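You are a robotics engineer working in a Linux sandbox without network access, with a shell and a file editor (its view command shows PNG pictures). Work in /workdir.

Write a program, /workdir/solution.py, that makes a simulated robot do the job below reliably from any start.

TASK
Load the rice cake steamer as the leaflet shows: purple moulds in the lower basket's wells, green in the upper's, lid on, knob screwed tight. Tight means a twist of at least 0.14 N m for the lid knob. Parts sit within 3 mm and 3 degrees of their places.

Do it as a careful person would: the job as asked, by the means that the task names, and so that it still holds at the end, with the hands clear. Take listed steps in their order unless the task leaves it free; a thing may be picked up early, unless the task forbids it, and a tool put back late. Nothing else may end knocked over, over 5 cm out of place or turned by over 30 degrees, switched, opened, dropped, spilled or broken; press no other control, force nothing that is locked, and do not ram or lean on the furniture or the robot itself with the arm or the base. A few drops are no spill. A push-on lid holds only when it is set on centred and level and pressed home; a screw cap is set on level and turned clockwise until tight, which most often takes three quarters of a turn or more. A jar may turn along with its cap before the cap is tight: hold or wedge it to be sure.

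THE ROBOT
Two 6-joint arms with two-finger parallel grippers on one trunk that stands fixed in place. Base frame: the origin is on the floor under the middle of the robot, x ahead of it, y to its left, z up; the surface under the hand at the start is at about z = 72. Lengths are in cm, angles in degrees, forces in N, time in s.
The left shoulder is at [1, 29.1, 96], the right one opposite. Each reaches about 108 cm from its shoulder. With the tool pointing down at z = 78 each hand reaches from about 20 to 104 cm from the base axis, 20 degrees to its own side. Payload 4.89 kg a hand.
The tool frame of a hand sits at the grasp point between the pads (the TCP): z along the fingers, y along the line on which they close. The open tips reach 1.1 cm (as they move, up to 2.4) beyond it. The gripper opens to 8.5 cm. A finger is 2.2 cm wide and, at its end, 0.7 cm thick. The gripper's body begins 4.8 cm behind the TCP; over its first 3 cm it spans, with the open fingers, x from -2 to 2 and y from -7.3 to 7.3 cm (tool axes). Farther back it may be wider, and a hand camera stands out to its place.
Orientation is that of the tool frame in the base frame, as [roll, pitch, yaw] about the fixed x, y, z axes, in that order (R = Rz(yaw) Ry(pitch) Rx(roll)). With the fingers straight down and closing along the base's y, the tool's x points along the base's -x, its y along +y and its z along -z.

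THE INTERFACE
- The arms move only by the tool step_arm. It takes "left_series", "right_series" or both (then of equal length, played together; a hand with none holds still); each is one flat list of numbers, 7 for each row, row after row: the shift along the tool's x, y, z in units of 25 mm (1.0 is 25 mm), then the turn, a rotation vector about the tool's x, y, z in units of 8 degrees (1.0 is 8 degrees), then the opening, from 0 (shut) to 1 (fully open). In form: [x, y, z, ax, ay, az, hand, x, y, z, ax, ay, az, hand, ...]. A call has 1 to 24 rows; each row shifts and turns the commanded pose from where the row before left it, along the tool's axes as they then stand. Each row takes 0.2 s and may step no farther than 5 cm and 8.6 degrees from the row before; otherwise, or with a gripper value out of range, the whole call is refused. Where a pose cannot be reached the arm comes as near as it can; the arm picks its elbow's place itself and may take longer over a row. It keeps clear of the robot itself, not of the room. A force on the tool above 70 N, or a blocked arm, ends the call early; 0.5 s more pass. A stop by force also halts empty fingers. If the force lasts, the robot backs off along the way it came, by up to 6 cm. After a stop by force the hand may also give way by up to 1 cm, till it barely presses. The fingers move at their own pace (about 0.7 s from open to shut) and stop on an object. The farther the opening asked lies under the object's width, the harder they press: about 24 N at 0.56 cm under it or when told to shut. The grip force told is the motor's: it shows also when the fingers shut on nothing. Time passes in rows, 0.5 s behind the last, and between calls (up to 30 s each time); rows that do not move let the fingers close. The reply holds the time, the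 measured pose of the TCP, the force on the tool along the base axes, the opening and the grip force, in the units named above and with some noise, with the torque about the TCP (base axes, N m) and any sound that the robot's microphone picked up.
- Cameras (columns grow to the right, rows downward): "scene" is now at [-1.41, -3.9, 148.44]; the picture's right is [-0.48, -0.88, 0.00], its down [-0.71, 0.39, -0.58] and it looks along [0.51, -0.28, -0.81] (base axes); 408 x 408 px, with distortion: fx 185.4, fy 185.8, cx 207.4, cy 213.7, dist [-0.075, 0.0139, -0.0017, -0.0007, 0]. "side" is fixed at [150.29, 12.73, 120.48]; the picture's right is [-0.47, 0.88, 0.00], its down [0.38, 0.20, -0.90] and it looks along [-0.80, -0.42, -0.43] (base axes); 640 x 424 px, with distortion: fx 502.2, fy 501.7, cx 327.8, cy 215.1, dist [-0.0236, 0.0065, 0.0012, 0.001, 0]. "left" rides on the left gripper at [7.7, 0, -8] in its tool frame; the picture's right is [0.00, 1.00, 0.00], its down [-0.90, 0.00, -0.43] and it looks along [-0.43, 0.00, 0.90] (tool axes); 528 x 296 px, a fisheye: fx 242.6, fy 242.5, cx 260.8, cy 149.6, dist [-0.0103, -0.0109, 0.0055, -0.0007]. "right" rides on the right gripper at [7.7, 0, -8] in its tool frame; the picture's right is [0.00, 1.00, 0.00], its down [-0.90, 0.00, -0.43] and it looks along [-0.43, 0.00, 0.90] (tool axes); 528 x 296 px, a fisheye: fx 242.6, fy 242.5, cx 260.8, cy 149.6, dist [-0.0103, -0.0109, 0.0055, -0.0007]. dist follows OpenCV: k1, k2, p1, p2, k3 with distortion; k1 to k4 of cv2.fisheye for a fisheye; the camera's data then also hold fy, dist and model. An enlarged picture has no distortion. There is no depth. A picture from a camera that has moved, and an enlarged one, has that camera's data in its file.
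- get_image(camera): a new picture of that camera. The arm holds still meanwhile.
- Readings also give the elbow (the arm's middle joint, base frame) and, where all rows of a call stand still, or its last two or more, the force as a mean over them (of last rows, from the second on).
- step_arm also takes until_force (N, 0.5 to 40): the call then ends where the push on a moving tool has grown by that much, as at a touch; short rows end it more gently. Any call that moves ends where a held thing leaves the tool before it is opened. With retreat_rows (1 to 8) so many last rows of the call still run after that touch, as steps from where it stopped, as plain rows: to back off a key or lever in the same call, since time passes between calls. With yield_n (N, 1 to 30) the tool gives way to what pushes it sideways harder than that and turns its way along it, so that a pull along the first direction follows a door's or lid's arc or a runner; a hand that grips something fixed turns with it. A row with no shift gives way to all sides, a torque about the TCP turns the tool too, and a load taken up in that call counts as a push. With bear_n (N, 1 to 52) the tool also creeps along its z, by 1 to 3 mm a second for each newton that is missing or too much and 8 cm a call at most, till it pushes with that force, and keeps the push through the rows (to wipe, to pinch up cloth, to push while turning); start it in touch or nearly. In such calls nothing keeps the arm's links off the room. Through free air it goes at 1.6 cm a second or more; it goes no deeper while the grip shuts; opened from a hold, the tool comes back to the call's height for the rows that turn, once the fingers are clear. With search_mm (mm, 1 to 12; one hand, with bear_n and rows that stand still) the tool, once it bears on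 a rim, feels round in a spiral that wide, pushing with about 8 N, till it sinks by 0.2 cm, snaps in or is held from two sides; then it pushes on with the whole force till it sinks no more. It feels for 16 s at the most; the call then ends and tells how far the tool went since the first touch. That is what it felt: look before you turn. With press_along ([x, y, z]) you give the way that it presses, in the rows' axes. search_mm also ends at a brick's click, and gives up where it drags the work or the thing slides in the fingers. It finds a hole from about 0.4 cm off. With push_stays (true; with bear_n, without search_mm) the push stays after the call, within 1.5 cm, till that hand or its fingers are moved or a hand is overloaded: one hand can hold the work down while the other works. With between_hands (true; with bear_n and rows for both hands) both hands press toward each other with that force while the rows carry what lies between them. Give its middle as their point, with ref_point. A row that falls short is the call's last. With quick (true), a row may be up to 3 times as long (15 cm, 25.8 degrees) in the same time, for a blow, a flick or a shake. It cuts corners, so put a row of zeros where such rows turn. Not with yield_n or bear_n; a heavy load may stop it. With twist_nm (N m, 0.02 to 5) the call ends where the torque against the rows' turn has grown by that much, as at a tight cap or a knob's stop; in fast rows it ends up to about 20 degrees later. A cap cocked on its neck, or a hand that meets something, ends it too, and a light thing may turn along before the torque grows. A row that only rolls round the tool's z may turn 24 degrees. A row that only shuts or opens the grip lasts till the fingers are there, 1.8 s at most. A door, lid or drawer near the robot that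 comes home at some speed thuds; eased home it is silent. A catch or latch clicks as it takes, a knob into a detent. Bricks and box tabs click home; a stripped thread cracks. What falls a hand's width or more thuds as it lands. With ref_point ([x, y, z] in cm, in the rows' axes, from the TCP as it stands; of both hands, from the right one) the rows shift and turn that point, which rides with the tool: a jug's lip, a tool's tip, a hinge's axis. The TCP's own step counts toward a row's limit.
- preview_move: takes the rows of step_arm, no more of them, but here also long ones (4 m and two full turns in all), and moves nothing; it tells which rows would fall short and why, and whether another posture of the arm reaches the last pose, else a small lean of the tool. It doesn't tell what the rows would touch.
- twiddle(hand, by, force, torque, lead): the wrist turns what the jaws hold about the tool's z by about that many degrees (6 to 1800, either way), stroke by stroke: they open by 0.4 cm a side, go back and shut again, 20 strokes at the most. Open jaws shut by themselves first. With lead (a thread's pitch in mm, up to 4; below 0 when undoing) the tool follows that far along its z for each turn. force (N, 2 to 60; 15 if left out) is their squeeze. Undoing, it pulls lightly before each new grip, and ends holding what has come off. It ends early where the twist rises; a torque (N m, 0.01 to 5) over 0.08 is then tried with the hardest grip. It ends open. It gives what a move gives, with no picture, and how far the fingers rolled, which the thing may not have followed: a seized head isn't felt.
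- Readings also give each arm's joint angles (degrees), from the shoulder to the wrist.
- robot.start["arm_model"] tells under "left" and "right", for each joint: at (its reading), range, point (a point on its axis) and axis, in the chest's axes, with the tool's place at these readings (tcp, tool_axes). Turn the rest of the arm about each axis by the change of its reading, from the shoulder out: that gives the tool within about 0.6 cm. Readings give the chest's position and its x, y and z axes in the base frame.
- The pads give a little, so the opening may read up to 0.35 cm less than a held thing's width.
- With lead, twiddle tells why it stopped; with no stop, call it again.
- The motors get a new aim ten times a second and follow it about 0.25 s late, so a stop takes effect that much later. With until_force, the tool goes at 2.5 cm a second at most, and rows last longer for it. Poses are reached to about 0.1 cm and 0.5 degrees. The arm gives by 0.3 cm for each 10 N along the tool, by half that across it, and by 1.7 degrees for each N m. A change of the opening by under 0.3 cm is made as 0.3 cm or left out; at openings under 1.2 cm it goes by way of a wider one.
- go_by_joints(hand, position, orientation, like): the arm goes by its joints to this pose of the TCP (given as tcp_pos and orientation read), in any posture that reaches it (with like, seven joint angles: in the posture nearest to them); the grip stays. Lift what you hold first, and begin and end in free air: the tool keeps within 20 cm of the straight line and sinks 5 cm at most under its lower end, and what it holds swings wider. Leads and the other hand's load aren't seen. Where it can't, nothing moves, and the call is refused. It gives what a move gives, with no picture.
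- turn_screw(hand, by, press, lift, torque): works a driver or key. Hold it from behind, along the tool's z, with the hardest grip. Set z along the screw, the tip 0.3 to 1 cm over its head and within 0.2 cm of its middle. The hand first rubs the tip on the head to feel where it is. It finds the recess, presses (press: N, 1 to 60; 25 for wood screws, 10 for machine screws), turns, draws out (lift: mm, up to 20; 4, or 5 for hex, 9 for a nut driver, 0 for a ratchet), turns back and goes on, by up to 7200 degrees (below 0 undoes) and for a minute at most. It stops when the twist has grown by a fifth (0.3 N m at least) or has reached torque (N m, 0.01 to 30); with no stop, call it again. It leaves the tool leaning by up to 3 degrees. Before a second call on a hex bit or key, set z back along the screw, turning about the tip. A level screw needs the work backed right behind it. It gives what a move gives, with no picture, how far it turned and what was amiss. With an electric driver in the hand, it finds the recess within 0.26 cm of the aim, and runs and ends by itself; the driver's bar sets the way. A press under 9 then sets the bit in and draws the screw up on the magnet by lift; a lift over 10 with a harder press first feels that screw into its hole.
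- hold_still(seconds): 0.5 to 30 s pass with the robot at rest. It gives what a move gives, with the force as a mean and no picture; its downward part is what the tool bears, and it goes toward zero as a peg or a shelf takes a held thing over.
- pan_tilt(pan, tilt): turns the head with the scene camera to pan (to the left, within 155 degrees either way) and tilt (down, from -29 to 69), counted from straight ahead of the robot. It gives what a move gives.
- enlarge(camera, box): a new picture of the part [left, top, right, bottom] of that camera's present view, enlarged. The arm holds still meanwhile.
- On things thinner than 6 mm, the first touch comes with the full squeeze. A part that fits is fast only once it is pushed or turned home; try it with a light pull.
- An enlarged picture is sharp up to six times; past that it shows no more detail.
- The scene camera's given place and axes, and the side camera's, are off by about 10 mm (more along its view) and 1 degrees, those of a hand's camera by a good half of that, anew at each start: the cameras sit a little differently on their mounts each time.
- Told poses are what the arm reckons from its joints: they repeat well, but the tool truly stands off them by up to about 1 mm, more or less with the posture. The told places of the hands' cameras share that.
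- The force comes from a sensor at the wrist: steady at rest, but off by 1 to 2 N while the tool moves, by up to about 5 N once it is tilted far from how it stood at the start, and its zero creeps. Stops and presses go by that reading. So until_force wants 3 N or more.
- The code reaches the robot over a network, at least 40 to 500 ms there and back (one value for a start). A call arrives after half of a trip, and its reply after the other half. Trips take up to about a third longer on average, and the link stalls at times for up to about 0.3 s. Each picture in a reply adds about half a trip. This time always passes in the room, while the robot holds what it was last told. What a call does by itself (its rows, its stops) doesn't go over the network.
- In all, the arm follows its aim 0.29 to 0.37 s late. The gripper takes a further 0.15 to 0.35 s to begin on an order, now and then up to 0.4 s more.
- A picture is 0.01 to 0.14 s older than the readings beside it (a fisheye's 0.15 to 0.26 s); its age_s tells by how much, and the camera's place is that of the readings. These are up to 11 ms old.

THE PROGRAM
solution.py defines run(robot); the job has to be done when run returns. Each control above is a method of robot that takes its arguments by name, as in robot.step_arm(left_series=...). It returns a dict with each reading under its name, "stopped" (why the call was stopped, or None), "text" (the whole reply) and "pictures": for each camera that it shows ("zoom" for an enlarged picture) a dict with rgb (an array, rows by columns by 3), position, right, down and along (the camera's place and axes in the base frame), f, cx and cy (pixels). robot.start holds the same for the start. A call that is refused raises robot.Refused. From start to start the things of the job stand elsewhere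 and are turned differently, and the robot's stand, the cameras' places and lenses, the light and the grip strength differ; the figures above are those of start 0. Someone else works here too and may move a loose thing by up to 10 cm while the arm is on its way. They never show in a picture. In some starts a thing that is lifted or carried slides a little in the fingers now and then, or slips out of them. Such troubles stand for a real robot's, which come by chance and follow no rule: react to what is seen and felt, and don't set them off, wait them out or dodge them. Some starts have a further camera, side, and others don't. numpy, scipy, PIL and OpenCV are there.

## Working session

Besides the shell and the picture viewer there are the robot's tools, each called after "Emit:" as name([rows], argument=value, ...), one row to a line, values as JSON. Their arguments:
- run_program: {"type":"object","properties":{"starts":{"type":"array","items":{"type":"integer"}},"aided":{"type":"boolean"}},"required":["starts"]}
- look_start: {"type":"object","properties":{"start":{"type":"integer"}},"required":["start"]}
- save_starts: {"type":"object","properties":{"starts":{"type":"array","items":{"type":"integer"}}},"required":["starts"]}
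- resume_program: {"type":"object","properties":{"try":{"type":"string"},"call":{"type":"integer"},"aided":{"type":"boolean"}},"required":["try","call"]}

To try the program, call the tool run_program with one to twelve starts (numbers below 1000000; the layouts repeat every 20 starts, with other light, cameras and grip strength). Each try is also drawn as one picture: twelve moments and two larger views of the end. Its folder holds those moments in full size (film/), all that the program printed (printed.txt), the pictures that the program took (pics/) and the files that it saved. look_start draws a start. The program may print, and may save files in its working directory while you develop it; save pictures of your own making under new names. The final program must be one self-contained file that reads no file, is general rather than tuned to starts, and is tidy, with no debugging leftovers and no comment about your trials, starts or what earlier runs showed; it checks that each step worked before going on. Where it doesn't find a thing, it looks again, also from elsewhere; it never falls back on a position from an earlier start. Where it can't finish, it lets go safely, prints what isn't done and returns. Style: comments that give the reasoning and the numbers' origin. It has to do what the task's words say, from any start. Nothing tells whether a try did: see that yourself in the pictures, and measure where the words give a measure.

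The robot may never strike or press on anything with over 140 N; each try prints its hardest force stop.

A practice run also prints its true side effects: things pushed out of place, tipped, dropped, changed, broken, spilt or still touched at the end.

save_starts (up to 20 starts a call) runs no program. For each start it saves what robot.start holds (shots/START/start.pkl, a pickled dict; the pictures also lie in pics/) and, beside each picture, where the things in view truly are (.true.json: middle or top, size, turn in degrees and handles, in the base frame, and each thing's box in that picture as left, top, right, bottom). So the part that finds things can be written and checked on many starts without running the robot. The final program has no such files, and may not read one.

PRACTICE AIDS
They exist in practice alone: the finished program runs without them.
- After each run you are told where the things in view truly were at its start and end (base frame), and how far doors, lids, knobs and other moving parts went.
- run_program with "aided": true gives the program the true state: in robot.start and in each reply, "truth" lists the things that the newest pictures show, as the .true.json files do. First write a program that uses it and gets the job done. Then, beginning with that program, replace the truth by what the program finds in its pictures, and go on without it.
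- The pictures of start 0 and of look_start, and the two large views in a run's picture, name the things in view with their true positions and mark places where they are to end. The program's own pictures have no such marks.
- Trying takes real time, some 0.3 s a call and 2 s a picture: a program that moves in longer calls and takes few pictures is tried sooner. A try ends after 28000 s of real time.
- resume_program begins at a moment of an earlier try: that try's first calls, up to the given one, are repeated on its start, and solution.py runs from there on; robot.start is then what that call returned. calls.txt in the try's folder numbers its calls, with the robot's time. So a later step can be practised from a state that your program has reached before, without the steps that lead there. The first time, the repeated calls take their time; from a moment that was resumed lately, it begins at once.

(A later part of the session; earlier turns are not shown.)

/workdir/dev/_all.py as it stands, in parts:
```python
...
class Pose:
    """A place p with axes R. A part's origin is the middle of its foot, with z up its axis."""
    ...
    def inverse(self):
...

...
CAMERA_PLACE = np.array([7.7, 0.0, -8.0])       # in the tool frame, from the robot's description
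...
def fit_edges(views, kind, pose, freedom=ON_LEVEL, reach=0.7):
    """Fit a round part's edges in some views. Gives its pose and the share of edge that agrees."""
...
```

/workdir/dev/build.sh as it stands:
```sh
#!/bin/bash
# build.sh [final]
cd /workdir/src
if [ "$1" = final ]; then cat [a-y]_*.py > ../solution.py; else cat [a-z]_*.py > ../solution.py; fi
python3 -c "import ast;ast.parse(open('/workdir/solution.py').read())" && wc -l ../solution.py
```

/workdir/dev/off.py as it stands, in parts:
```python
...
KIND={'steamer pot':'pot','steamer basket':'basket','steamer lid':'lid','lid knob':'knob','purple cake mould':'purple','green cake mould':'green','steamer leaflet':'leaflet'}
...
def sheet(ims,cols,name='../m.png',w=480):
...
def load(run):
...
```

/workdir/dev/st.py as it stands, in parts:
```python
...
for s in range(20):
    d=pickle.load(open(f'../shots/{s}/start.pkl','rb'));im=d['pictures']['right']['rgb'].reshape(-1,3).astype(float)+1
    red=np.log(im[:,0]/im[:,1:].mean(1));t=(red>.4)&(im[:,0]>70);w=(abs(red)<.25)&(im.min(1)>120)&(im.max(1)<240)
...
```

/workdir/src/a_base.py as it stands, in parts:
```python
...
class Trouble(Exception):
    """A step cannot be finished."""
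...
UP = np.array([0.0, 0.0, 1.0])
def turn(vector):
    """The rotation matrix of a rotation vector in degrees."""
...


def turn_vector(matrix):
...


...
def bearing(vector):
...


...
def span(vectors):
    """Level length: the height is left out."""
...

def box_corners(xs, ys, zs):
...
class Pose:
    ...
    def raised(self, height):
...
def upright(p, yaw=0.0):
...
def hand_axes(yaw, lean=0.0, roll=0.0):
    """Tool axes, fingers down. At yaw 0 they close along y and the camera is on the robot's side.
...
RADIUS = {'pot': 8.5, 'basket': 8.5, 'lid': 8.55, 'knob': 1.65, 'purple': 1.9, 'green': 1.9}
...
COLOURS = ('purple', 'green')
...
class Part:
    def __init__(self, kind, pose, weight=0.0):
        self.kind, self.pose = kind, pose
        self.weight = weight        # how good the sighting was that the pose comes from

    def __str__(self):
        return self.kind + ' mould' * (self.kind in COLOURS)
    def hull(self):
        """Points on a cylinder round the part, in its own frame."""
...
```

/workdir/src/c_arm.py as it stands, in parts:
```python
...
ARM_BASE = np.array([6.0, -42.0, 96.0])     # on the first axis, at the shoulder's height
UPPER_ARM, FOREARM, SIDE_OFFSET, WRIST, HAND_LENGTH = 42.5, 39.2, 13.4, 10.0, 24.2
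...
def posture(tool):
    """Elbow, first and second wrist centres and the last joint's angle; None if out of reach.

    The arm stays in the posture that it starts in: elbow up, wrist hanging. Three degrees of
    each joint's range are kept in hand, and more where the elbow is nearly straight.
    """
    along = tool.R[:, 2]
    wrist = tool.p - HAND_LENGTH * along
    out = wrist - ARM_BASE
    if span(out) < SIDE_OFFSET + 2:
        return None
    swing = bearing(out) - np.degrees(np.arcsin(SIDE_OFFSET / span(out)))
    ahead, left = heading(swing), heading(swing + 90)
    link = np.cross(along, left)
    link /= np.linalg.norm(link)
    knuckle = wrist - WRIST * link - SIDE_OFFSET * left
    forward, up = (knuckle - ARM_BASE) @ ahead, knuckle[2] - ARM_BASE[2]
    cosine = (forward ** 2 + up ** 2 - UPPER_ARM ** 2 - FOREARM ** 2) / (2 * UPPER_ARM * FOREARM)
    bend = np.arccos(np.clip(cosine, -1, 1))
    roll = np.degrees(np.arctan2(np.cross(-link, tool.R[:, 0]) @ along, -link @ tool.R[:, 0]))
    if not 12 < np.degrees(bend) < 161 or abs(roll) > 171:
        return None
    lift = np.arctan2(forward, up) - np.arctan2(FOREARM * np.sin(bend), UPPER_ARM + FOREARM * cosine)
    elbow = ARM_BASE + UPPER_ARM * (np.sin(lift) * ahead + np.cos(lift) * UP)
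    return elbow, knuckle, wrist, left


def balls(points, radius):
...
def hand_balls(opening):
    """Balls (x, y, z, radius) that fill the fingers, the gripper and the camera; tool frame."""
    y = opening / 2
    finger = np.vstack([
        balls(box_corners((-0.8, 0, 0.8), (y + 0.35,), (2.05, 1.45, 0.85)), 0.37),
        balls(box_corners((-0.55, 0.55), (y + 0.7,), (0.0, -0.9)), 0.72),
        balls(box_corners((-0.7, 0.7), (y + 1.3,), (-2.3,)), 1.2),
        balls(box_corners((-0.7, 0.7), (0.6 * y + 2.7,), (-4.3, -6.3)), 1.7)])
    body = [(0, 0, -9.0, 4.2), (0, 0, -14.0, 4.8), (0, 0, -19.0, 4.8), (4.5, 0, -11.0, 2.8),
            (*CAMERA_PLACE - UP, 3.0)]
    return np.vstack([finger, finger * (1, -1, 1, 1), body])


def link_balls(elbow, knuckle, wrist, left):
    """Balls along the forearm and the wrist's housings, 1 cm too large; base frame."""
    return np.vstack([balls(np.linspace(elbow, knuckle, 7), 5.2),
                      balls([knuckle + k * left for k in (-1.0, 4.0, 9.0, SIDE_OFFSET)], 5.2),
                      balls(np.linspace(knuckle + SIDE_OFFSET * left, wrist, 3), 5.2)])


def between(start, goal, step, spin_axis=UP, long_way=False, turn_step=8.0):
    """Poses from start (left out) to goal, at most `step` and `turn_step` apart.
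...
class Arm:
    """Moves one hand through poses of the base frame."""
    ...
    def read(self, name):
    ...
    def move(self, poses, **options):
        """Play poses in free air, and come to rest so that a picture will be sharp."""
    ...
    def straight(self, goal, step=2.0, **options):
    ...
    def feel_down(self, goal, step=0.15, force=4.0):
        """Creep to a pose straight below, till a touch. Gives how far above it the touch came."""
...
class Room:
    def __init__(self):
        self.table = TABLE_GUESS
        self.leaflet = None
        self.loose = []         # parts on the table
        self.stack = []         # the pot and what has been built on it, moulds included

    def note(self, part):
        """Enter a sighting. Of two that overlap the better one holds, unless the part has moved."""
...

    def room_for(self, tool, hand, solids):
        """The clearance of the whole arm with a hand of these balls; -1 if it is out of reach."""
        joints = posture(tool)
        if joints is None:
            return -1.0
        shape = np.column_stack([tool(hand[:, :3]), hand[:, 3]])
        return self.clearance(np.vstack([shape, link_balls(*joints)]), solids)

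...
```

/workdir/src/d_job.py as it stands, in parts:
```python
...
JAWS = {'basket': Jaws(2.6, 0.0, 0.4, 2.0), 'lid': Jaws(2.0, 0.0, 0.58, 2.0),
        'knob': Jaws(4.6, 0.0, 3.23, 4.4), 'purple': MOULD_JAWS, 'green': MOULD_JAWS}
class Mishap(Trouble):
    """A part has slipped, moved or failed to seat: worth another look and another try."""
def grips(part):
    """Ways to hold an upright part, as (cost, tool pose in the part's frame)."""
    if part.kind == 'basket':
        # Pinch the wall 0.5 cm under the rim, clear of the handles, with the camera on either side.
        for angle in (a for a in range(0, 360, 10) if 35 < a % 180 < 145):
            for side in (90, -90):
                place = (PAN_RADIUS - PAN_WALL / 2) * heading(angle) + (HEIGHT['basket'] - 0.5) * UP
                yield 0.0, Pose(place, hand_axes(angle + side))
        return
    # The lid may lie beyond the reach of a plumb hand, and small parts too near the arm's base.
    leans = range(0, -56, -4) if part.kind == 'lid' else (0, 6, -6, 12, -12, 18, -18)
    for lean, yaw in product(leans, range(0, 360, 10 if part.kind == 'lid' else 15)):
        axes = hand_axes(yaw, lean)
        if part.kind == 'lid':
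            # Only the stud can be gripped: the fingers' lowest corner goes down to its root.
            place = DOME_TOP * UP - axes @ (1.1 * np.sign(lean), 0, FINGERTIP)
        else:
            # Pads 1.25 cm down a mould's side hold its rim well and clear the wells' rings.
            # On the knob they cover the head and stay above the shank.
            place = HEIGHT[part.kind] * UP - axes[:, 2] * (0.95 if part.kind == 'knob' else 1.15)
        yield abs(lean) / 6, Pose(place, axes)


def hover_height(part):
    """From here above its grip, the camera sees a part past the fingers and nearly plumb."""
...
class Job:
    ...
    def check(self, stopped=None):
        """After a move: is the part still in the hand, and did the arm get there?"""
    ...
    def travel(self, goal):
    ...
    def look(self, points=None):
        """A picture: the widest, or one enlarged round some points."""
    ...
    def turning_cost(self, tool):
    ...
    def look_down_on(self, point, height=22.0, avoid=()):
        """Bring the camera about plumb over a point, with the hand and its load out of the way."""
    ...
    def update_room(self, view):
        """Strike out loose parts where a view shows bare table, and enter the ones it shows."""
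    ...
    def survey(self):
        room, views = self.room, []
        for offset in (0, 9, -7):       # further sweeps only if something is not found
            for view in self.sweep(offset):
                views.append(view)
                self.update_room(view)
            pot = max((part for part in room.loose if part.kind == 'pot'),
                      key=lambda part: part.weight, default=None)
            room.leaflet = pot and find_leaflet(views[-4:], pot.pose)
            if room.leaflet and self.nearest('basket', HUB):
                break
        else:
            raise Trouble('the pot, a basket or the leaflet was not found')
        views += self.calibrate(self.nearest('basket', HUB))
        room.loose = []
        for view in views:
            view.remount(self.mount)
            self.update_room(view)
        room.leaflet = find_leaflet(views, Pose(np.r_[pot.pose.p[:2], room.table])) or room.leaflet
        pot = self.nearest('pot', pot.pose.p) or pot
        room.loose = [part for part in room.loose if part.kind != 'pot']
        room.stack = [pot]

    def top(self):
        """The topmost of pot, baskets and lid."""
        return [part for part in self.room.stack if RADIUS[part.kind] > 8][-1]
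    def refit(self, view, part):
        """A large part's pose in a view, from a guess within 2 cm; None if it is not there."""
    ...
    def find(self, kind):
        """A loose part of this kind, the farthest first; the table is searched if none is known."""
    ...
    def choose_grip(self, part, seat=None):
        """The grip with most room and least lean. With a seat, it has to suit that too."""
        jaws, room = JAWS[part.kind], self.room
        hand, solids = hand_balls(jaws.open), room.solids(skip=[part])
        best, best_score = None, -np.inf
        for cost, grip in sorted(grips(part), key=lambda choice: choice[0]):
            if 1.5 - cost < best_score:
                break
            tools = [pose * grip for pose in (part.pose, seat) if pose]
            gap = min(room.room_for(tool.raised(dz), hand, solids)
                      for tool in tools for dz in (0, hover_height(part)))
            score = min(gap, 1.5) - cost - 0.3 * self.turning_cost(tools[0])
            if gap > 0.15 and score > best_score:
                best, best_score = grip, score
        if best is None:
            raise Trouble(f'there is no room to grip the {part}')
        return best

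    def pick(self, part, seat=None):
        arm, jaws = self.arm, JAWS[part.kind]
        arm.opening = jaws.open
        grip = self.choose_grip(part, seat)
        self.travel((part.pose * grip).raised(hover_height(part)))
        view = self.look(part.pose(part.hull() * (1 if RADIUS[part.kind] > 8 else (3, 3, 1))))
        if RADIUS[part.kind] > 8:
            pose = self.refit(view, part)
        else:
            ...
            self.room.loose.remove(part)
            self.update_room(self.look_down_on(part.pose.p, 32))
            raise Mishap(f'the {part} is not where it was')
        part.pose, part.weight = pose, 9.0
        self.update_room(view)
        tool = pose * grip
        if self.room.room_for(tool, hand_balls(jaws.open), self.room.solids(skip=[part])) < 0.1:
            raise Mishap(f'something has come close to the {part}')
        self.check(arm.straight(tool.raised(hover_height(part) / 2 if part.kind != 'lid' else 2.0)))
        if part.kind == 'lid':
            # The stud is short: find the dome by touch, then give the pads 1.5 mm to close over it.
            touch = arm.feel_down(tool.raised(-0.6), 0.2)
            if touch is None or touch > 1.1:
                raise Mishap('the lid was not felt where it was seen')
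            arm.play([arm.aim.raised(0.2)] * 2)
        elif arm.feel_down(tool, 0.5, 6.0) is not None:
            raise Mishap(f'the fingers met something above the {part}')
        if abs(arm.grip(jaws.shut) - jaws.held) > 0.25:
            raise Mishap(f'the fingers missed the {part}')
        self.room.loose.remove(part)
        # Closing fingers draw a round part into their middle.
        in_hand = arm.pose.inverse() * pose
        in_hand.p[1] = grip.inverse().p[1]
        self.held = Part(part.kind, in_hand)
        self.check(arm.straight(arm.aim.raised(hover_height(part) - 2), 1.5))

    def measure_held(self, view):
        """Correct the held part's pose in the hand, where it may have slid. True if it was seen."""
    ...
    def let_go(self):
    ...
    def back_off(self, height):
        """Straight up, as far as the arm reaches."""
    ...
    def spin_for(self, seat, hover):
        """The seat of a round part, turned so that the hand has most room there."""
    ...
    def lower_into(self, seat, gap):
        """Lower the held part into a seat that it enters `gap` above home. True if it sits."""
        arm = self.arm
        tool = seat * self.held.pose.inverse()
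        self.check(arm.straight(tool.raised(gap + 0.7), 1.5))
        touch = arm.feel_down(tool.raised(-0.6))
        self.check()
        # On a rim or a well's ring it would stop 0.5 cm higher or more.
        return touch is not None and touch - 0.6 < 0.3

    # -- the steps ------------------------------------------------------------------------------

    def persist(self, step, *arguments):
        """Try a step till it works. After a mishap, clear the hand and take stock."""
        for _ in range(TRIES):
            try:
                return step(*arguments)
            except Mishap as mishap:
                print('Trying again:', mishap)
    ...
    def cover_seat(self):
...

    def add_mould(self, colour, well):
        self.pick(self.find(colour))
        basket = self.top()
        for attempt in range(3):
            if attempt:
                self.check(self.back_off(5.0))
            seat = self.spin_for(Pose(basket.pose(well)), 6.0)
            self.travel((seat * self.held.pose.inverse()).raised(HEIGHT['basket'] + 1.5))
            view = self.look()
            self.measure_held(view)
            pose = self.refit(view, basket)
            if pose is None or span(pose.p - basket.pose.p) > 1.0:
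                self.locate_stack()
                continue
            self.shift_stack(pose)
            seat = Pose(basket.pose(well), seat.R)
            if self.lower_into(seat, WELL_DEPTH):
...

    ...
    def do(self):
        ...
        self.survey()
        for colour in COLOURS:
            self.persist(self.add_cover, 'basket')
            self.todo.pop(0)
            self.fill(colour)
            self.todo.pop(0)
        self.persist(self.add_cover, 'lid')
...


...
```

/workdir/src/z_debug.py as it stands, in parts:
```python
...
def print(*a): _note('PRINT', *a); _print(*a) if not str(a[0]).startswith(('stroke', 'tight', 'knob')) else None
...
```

Emit:
resume_program(try="014_start7", call=168)

```text
start 7: the program ran to its end; ended at 320 s after 1 calls; force stops 0; side effects: none; picture: runs/017_start7/film.png
truly, at the start (base frame, cm): steamer pot middle [72.0, -32.7, 74.7], turned -180.0 degrees; steamer basket middle [96.6, -35.6, 74.4], turned 148.0 degrees; purple cake mould middle [86.2, -18.1, 73.4], turned 166.0 degrees; purple cake mould middle [76.0, -11.1, 73.4], turned -61.0 degrees; purple cake mould middle [67.5, -13.6, 73.4], turned -123.0 degrees; purple cake mould middle [76.4, -19.9, 73.4], turned -121.0 degrees; purple cake mould middle [57.6, -15.9, 73.4], turned -132.0 degrees; steamer basket middle [48.5, -35.9, 74.4], turned -142.0 degrees; green cake mould middle [36.6, -10.4, 73.4], turned -49.0 degrees; green cake mould middle [30.5, -42.1, 73.4], turned -156.0 degrees; green cake mould middle [43.7, -14.2, 73.4], turned -117.0 degrees; green cake mould middle [29.1, -10.6, 73.4], turned -126.0 degrees; green cake mould middle [49.9, -13.0, 73.4], turned 177.0 degrees; steamer lid middle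 [105.6, -18.5, 73.9], turned -180.0 degrees; lid knob middle [29.9, -34.4, 73.4], turned 0.0 degrees; steamer leaflet middle [72.0, -53.8, 85.3], turned -180.0 degrees
truly, at the end (base frame, cm): steamer pot middle [72.0, -32.7, 74.7], turned -180.0 degrees; steamer basket middle [72.1, -32.8, 79.1], turned -180.0 degrees; steamer basket middle [72.0, -32.7, 83.2], turned 180.0 degrees; green cake mould middle [74.8, -28.9, 82.6], turned 10.0 degrees; green cake mould middle [30.5, -42.1, 73.4], turned -156.0 degrees; green cake mould middle [76.5, -34.1, 82.6], turned -47.0 degrees; green cake mould middle [69.4, -29.0, 82.6], turned 133.0 degrees; green cake mould middle [72.0, -37.3, 82.6], turned 127.0 degrees; steamer lid middle [105.6, -18.5, 73.9], turned -180.0 degrees; lid knob middle [29.9, -34.4, 73.4], turned 0.0 degrees; steamer leaflet middle [72.0, -53.8, 85.3], turned -180.0 degrees
right hand would fall short: row 2, 3, 4, 5 (row 2: the arm would meet the robot's body; short by 0.6 cm and 0.0 degrees; no clear posture reaches the last pose from here; it does with the tool turned by [-13.0, 7.0, 2.0] degrees about the base axes)
{'stopped': None}
```

```bash
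cd /workdir/dev && cat > t10.py <<'E'
from off import *
import json
def cam(j): return Pose(j['position'],Rotation.from_matrix(np.column_stack([j['right'],j['down'],j['along']])).as_matrix())
h=cam(json.load(open('../runs/013_start0/pics/153_zoom.json')))
ct=Pose(CAMERA_PLACE,Rotation.from_matrix(np.column_stack([[0,1,0],[-.9,0,-.43],[-.43,0,.9]])).as_matrix())
tool=h*ct.inverse();print(tool.p)
ims=[]
for f in ('149_zoom','151_zoom'):
    j=json.load(open(f'../runs/013_start0/pics/{f}.json'));im=cv2.imread(f'../runs/013_start0/pics/{f}.png')[:,:,::-1].copy();im=cv2.convertScaleAbs(im,alpha=2.5)
    im=cv2.resize(im,None,fx=2,fy=2,interpolation=cv2.INTER_CUBIC)
    c=cam(j)
    def px(p): q=c.inverse()(tool(p));return 2*(j['f']*q[...,:2]/q[...,2:]+[j['cx'],j['cy']])
    for x in range(-8,13,2):
        for z in range(-20,3,2): cv2.circle(im,tuple(np.int32(px([x,0,z]))),4 if x==0 or z==0 else 2,(255,255,0),-1)
    u=np.int32(px([1,0,-8]));ims.append(cv2.getRectSubPix(im,(700,700),(float(u[0]),float(u[1]))))
sheet(ims,2,w=700)
E
python3 t10.py
```

```text
[ 74.61 -20.31  76.84]
```

View /workdir/m.png

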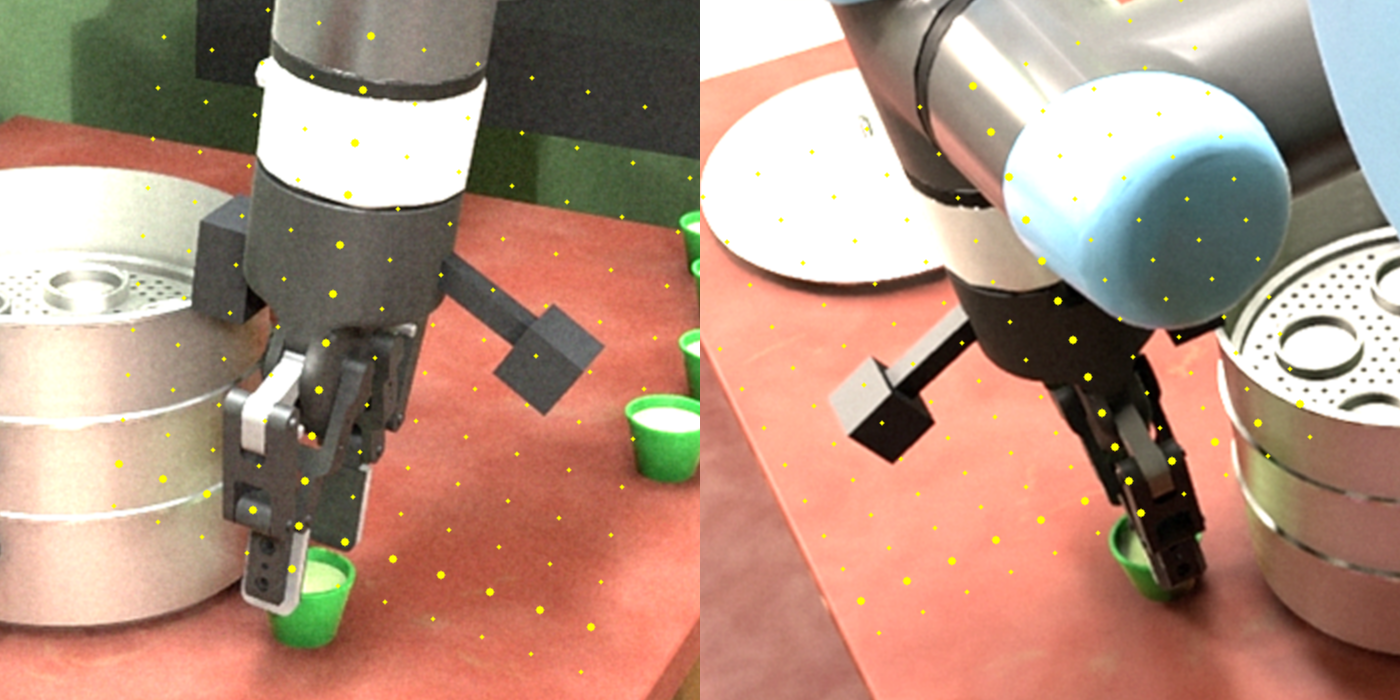

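```bash
cd /workdir && cat src/a_base.py src/b_vision.py src/c_arm.py > solution.py && cat >> solution.py <<'E'

def run(robot):
    import re,time,pickle
    a=Arm(robot,'right');out=[]
    a.straight(Pose((45,-35,100),hand_axes(0)),4.5)
    def pv(poses):
        s=[];cur=a.aim
        for p in poses:
            row=cur.inverse()*p;s+=[*(row.p/2.5),*(turn_vector(row.R)/8),.6];cur=p
        return robot.preview_move(right_series=[float(v) for v in s])['text']
    first=True
    for xy in ((30.5,-42),(26,-30),(27,-45),(26,-15)):
        for lean in (0,8,16,24,32):
            line=''
            for yaw in range(-180,180,45):
                # the fingers lean toward the base; the hand is rolled by yaw about its own axis
                b=bearing(np.r_[xy,0]-ARM_BASE)
                R=hand_axes(b,-lean)@turn(-yaw*UP)
                g=Pose((*xy,73.7),R);j=posture(g)
                mid=Pose((45,-35,100),R)
                t=pv(between(a.aim,mid,50,turn_step=50)+[g.raised(10),g])
                if first and 'short' not in t: print(t);first=False
                m=re.search(r'short by ([\d.]+) cm',t);why=re.search(r'\(row \d+: ([^;]*);',t)
                line+=f" {m.group(1)+why.group(1)[-4:] if m else 'ok':>9}{'' if j else '*'}"
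                out.append((xy,lean,yaw,g.p,g.R,t))
            print(xy,lean,line)
    pickle.dump(out,open('pv.pkl','wb'))
E
```

```text
(no output)
```

Emit:
run_program(starts=[0], aided=true)

```text
start 0: the program ran to its end; ended at 18 s after 161 calls; force stops 0; side effects: none; picture: runs/018_start0/film.png
truly, at the start (base frame, cm): steamer pot middle [72.0, -32.7, 74.7], turned -180.0 degrees; steamer basket middle [96.0, -35.2, 74.4], turned 146.0 degrees; purple cake mould middle [84.6, -13.7, 73.4], turned 46.0 degrees; purple cake mould middle [92.3, -18.3, 73.4], turned 155.0 degrees; purple cake mould middle [61.3, -17.7, 73.4], turned -158.0 degrees; purple cake mould middle [70.8, -12.0, 73.4], turned -73.0 degrees; purple cake mould middle [54.3, -18.4, 73.4], turned -86.0 degrees; steamer basket middle [47.6, -35.7, 74.4], turned -145.0 degrees; green cake mould middle [53.9, -12.3, 73.4], turned -174.0 degrees; green cake mould middle [74.6, -20.5, 73.4], turned 90.0 degrees; green cake mould middle [29.7, -17.2, 73.4], turned 1.0 degrees; green cake mould middle [35.8, -14.7, 73.4], turned 57.0 degrees; green cake mould middle [45.4, -12.4, 73.4], turned -64.0 degrees; steamer lid middle [107.1, -18.5, 73.9], turned 176.0 degrees; lid knob middle [43.6, -53.0, 73.4], turned 131.0 degrees; steamer leaflet middle [73.2, -54.2, 85.3], turned 180.0 degrees
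truly, at the end (base frame, cm): steamer pot middle [72.0, -32.7, 74.7], turned -180.0 degrees; steamer basket middle [96.0, -35.2, 74.4], turned 146.0 degrees; purple cake mould middle [84.6, -13.7, 73.4], turned 46.0 degrees; purple cake mould middle [92.3, -18.3, 73.4], turned 155.0 degrees; purple cake mould middle [61.3, -17.7, 73.4], turned -158.0 degrees; purple cake mould middle [70.8, -12.0, 73.4], turned -73.0 degrees; purple cake mould middle [54.3, -18.4, 73.4], turned -86.0 degrees; steamer basket middle [47.6, -35.7, 74.4], turned -145.0 degrees; green cake mould middle [53.9, -12.3, 73.4], turned -174.0 degrees; green cake mould middle [74.6, -20.5, 73.4], turned 90.0 degrees; green cake mould middle [29.7, -17.2, 73.4], turned 1.0 degrees; green cake mould middle [35.8, -14.7, 73.4], turned 57.0 degrees; green cake mould middle [45.4, -12.4, 73.4], turned -64.0 degrees; steamer lid middle [107.1, -18.5, 73.9], turned 176.0 degrees; lid knob middle [43.6, -53.0, 73.4], turned 131.0 degrees; steamer leaflet middle [73.2, -54.2, 85.3], turned 180.0 degrees
(30.5, -42) 0    0.1der)*   9.3body*   9.3body*   9.3body*   9.3body*   9.3body*   9.3body*   9.3body*
every row is in reach
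(30.5, -42) 8    0.1der)        ok        ok        ok        ok        ok        ok        ok
(30.5, -42) 16    0.1der)        ok        ok        ok        ok        ok        ok        ok
(30.5, -42) 24    0.2der)        ok        ok        ok        ok        ok        ok        ok
(30.5, -42) 32    0.1der)        ok        ok        ok        ok        ok        ok        ok
(26, -30) 0    0.4body*   0.4body*   0.4body*   0.4body*   0.4body*   0.4body*   0.4body*   0.4body*
(26, -30) 8    4.7body*   4.7body*   4.7body*   4.7body*   4.7body*   4.7body*   4.7body*   4.7body*
(26, -30) 16         ok        ok        ok        ok        ok        ok        ok        ok
(26, -30) 24         ok        ok        ok        ok        ok        ok        ok        ok
(26, -30) 32         ok        ok        ok        ok        ok        ok        ok        ok
(27, -45) 0    0.1der)*   2.1body*   2.1body*   2.7body*   2.1body*   2.1body*   2.1body*   2.1body*
(27, -45) 8    0.1der)*   8.1body*   8.1body*   8.1body*   8.1body*   8.1body*   8.1body*   8.1body*
(27, -45) 16    0.1der)        ok        ok        ok        ok        ok        ok        ok
(27, -45) 24    0.1der)        ok        ok        ok        ok        ok        ok        ok
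(27, -45) 32    0.1der)        ok        ok        ok        ok        ok        ok        ok
(26, -15) 0         ok        ok        ok        ok        ok        ok        ok  18.0der)
(26, -15) 8         ok        ok        ok        ok        ok        ok        ok  21.9der)
(26, -15) 16         ok        ok        ok        ok        ok        ok        ok  26.4der)
(26, -15) 24         ok        ok        ok        ok        ok        ok        ok  32.0der)
(26, -15) 32         ok        ok        ok        ok        ok        ok        ok   0.1der)
```

```bash
cd /workdir && python3 - <<'E'
import re
def sub(f,a,b):
    s=open(f).read();assert s.count(a)==1,(f,a,s.count(a));open(f,'w').write(s.replace(a,b))
c='src/c_arm.py';d='src/d_job.py'
sub(c,"if not 12 < np.degrees(bend) < 161","if not 12 < np.degrees(bend) < 156")
sub(c,"""    The arm stays in the posture that it starts in: elbow up, wrist hanging. Three degrees of
    each joint's range are kept in hand, and more where the elbow is nearly straight.
""","""    The arm stays in the posture that it starts in: elbow up, wrist hanging. A few degrees are kept
    in hand: the last joint ends at 175, and at an elbow bend of 159 the wrist meets the shoulder.
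""")
sub(c,"""    body = [(0, 0, -9.0, 4.2), (0, 0, -14.0, 4.8), (0, 0, -19.0, 4.8), (4.5, 0, -11.0, 2.8),
            (*CAMERA_PLACE - UP, 3.0)]
    return np.vstack([finger, finger * (1, -1, 1, 1), body])""",
"""    body = [(0, 0, -9.0, 4.2), (0, 0, -11.5, 4.5), (0, 0, -14.0, 4.8), (0, 0, -19.0, 4.8)]
    camera = [(4.5, 0, -11.0, 2.8), (8.2, 0, -9.0, 3.0)]
    socket = balls(box_corners((-4.5,), (-1.2, 1.2), (-9.7, -11.7)), 2.1)   # opposite the camera
    return np.vstack([finger, finger * (1, -1, 1, 1), body, camera, socket])""")
sub(c,"""    return np.vstack([balls(np.linspace(elbow, knuckle, 7), 5.2),
                      balls([knuckle + k * left for k in (-1.0, 4.0, 9.0, SIDE_OFFSET)], 5.2),
                      balls(np.linspace(knuckle + SIDE_OFFSET * left, wrist, 3), 5.2)])""",
"""    bend = knuckle + SIDE_OFFSET * left
    return np.vstack([balls(np.linspace(elbow, knuckle, 11), 6.9),
                      balls(np.linspace(knuckle, bend, 4), 6.2),
                      balls(np.linspace(1.2 * bend - 0.2 * wrist, wrist, 4), 6.2)])""")
sub(c,"""        self.stack = []         # the pot and what has been built on it, moulds included
""","""        self.stack = []         # the pot and what has been built on it, moulds included
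        self.ground = None      # an outline round the parts' first places: surely table
""")
sub(c,"""    def room_for(self""","""    def free_spots(self, radius, margin):
        \"\"\"Places on the table where a disc of this radius keeps a margin from everything.\"\"\"
        low, high = self.ground.min(axis=0), self.ground.max(axis=0)
        solids = self.solids()
        for x, y in product(np.arange(low[0], high[0], 1.5), np.arange(low[1], high[1], 1.5)):
            spot = np.array([x, y, self.table])
            if (cv2.pointPolygonTest(self.ground, (x, y), True) > 0.6 * radius
                    and (span(solids[:, :2] - spot[:2]) - solids[:, 3]).min() > radius + margin
                    and self.leaflet.inverse()(spot)[1] > radius + margin):
                yield spot

    def room_for(self""")
sub(d,"""(0, 6, -6, 12, -12, 18, -18)""","""sorted(range(-30, 31, 6), key=abs)""")
sub(d,"""        room.stack = [pot]
""","""        room.stack = [pot]
        room.ground = cv2.convexHull(np.float32(np.vstack(
            [part.pose(part.hull())[:, :2] for part in room.loose + room.stack])))[:, 0]
""")
sub(d,"""            score = min(gap, 1.5) - cost - 0.3 * self.turning_cost(tools[0])
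            if gap > 0.15 and score > best_score:
                best, best_score = grip, score
        if best is None:
            raise Trouble(f'there is no room to grip the {part}')
        return best
""","""            score = min(gap, 1.5) - cost - 0.3 * self.turning_cost(tools[0])
            score -= sum(2 for axes in part.tried if axes[:, 0] @ tools[0].R[:, 0] > 0.8)
            if gap > 0.2 and score > best_score:
                best, best_score = grip, score
        return best
""")
s=open(d).read()
i=s.index("    def pick(self");j=s.index("        self.check(arm.straight(tool.raised(hover_height(part) / 2")
s=s[:i]+'''    def close_in(self, part, seat):
        """Hover over a part and measure it from there. Gives a grip that has room."""
        hand = hand_balls(JAWS[part.kind].open)
        self.arm.opening = JAWS[part.kind].open
        for _ in range(3):
            grip = self.choose_grip(part, seat)
            if grip is None:
                raise Trouble(f'there is no room to grip the {part}')
            self.travel((part.pose * grip).raised(hover_height(part)))
            view = self.look(part.pose(part.hull() * (1 if RADIUS[part.kind] > 8 else (3, 3, 1))))
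            if RADIUS[part.kind] > 8:
                pose = self.refit(view, part)
            else:
                pose, support = fit_edges([view], part.kind, part.pose)
                pose = pose if support > 0.55 else None
            if pose is None:
                self.room.loose.remove(part)
                self.update_room(self.look_down_on(part.pose.p, 32))
                raise Mishap(f'the {part} is not where it was')
            part.pose, part.weight = pose, 9.0
            self.update_room(view)
            if self.room.room_for(pose * grip, hand, self.room.solids(skip=[part])) > 0.1:
                return grip
        raise Mishap(f'things keep moving round the {part}')

    def pick(self, part, seat=None):
        arm, jaws = self.arm, JAWS[part.kind]
        grip = self.close_in(part, seat)
        pose = part.pose
        tool = pose * grip
        part.tried.append(tool.R)
'''+s[j:]
s=s.replace("""        elif arm.feel_down(tool, 0.5, 6.0) is not None:
            raise Mishap(f'the fingers met something above the {part}')
""","""        elif arm.feel_down(tool, 0.5, 6.0) is not None:
            raise Mishap(f'the fingers met something above the {part}')
        else:
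            self.check(arm.move([tool]))
""")
s=s.replace('''    # -- the steps ---''','''    def set_down(self, spots):
        """Stand the held part on the first of these places of the table that the hand has room at."""
        held, room = self.held, self.room
        hand, solids = hand_balls(JAWS[held.kind].release), room.solids()
        for spot in spots:
            seat = self.spin_for(Pose(spot), 4.0)
            tool = seat * held.pose.inverse()
            if min(room.room_for(tool.raised(dz), hand, solids) for dz in (0, 4)) < 0.3:
                continue
            self.travel(tool.raised(4.0))
            self.measure_held(self.look())
            if self.lower_into(seat, 0.5):
                self.let_go()
                room.loose.append(Part(held.kind, seat, 1.0))
                self.back_off(6.0)
                return
            self.back_off(4.0)
        raise Trouble(f'there is no place to set the {held} down')

    # -- the steps ---''')
s=s.replace('''    def add_mould(self''','''    def fetch_lid(self):
        """Bring the lid nearer if the forearm could not get down to it over the full stack."""
        room, lid = self.room, self.find('lid')
        room.stack.append(Part('basket', self.cover_seat().raised(1.0)))
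        try:
            if self.choose_grip(lid):
                return
        finally:
            room.stack.pop()
        self.pick(lid)
        # Within 97 cm of the arm's base the lid needs so little lean that the wrist stays high.
        spots = [spot for spot in room.free_spots(RADIUS['lid'], 2.0) if span(spot - ARM_BASE) < 97]
        self.set_down(sorted(spots, key=lambda spot: span(spot - lid.pose.p)))

    def add_mould(self''')
s=s.replace('''        for colour in COLOURS:
            self.persist(self.add_cover, 'basket')
''','''        for colour in COLOURS:
            if self.top().kind == 'basket':
                self.persist(self.fetch_lid)
            self.persist(self.add_cover, 'basket')
''')
open(d,'w').write(s)
sub('src/a_base.py',"""        self.weight = weight        # how good the sighting was that the pose comes from
""","""        self.weight = weight        # how good the sighting was that the pose comes from
        self.tried = []             # the hand's axes in grips that failed
""")
E
cd dev; cat > t5.py <<'E'
from off import *
import json
for s in range(20):
    T={}
    for f in glob.glob(f'../shots/{s}/pics/*.true.json'):
        for t in json.load(open(f))['things']: T[(t['name'],tuple(t['centre']))]=t
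    class R: start=pickle.load(open(f'../shots/{s}/start.pkl','rb'))
    J=Job(R);room=J.room
    for t in T.values():
        k=KIND.get(t['name']);p=upright(np.r_[t['centre'][:2],72],t['yaw'])
        if k=='leaflet': room.leaflet=upright(p.p+[0,9.5,0],0)
        elif k=='pot': room.stack=[Part(k,p)]
        elif k: room.loose.append(Part(k,p))
    room.ground = cv2.convexHull(np.float32(np.vstack([part.pose(part.hull())[:, :2] for part in room.loose + room.stack])))[:, 0]
    out=[];t0=time.time()
    for k in ['basket']+['purple']*5+['lid?','basket']+['green']*5+['lid','knob']:
        if not any(p.kind==k.strip('?') for p in room.loose): out.append('no '+k);continue
        part=J.find(k.strip('?'))
        g=J.choose_grip(part,J.cover_seat() if part.kind=='basket' else None)
        if g is None: out.append(('NONE',k,part.pose.p))
        else:
            gap=room.room_for(part.pose*g,hand_balls(JAWS[part.kind].open),room.solids([part]))
            if g.tilt<179 or gap<.7: out.append(f"{k}{part.pose.p[:2].round().astype(int)} {round(180-g.tilt)}/{gap:.1f}")
        if k=='lid?':
            room.stack.append(Part('basket', J.cover_seat().raised(1.0)));ok=J.choose_grip(part);room.stack.pop()
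            if not ok:
                room.loose.remove(part);spots=[q for q in room.free_spots(8.55,2.0) if span(q-ARM_BASE)<97];out.append(f'MOVE {len(spots)}')
                part.pose=Pose(min(spots,key=lambda q:span(q-part.pose.p)));room.loose.append(part)
            continue
        room.loose.remove(part)
        if k=='basket': room.stack.append(Part(k,J.cover_seat()))
    print(s,out,round(time.time()-t0,1))
E
python3 t5.py
```

```text
0 ['lid?[107 -18] 32/3.5', 'green[ 75 -20] 18/1.1', 'lid[107 -18] 32/1.4'] 0.6
1 ['purple[ 94 -13] 6/2.2', 'lid?[109 -20] 40/2.7', 'MOVE 82', 'green[ 78 -19] 0/0.6', 'green[ 30 -31] 12/1.6', 'green[ 30 -38] 12/2.1', 'lid[100 -20] 16/3.4'] 0.6
2 ['purple[ 96 -11] 12/2.1', 'lid?[109 -18] 44/1.5', 'MOVE 105', 'green[ 33 -54] 6/2.2', 'lid[100 -17] 16/3.4'] 0.6
3 ['lid?[109 -18] 40/3.0', 'MOVE 100', 'green[ 31 -33] 12/2.1', 'lid[100 -19] 16/3.4'] 0.6
4 ['lid?[107 -20] 32/3.5', 'green[ 31 -32] 12/2.1', 'lid[107 -20] 32/1.6', 'knob[ 29 -24] 6/1.9'] 0.5
5 ['lid?[107 -18] 36/3.5', 'MOVE 127', 'lid[100 -19] 16/3.4', 'knob[ 31 -39] 12/1.8'] 0.6
6 ['purple[ 95 -16] 6/2.2', 'lid?[109 -19] 40/2.9', 'MOVE 108', 'green[ 71 -19] 12/0.7', 'lid[100 -20] 16/3.4', 'knob[ 30 -28] 6/1.9'] 0.6
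7 ['lid?[106 -18] 28/3.5', 'green[ 30 -42] 12/2.1', 'lid[106 -18] 28/2.8', 'knob[ 30 -34] 12/1.8'] 0.5
8 ['purple[ 94 -15] 6/2.2', 'lid?[107 -20] 32/3.5', 'green[ 26 -32] 18/2.0', 'lid[107 -20] 32/1.6', 'knob[ 29 -25] 6/1.9'] 0.6
9 ['lid?[108 -13] 40/2.1', 'MOVE 93', 'lid[100 -18] 16/3.4', 'knob[ 31 -34] 12/1.8'] 0.5
10 ['basket[100 -35] 0/0.5', 'purple[ 93 -13] 6/2.2', 'lid?[107 -20] 32/3.5', 'green[ 30 -25] 6/2.2', 'lid[107 -20] 32/1.6', 'knob[ 31 -45] 12/1.8'] 0.5
11 ['lid?[106 -19] 28/3.5', 'green[ 29 -27] 6/2.2', 'lid[106 -19] 28/2.9'] 0.5
12 ['lid?[106 -19] 28/3.5', 'lid[106 -19] 28/2.9', 'knob[ 29 -28] 12/1.8'] 0.5
13 ['lid?[106 -19] 32/3.5', 'lid[106 -19] 32/2.4', 'knob[ 32 -40] 12/1.8'] 0.5
14 ['lid?[107 -19] 32/3.5', 'lid[107 -19] 32/1.8'] 0.5
15 ['lid?[108 -15] 40/1.5', 'MOVE 84', 'green[ 30 -25] 6/2.2', 'lid[100 -20] 16/3.4', 'knob[ 31 -36] 12/1.8'] 0.6
16 ['purple[ 94 -13] 6/2.2', 'lid?[107 -20] 32/3.5', 'green[ 30 -32] 12/2.1', 'lid[107 -20] 32/1.7'] 0.5
17 ['purple[ 92 -10] 6/1.8', 'lid?[107 -20] 32/3.5', 'green[ 29 -40] 18/1.9', 'lid[107 -20] 32/1.6', 'knob[ 31 -33] 12/1.8'] 0.6
18 ['purple[92 -8] 6/2.2', 'lid?[106 -14] 36/3.5', 'MOVE 96', 'lid[ 99 -14] 16/3.4', 'knob[ 31 -26] 6/1.9'] 0.6
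19 ['lid?[108 -20] 36/3.5', 'MOVE 107', 'green[ 29 -23] 6/1.6', 'lid[101 -23] 16/3.4', 'knob[ 28 -30] 12/1.8'] 0.6
```

```bash
cd /workdir && dev/build.sh
```

```text
1430 ../solution.py
```

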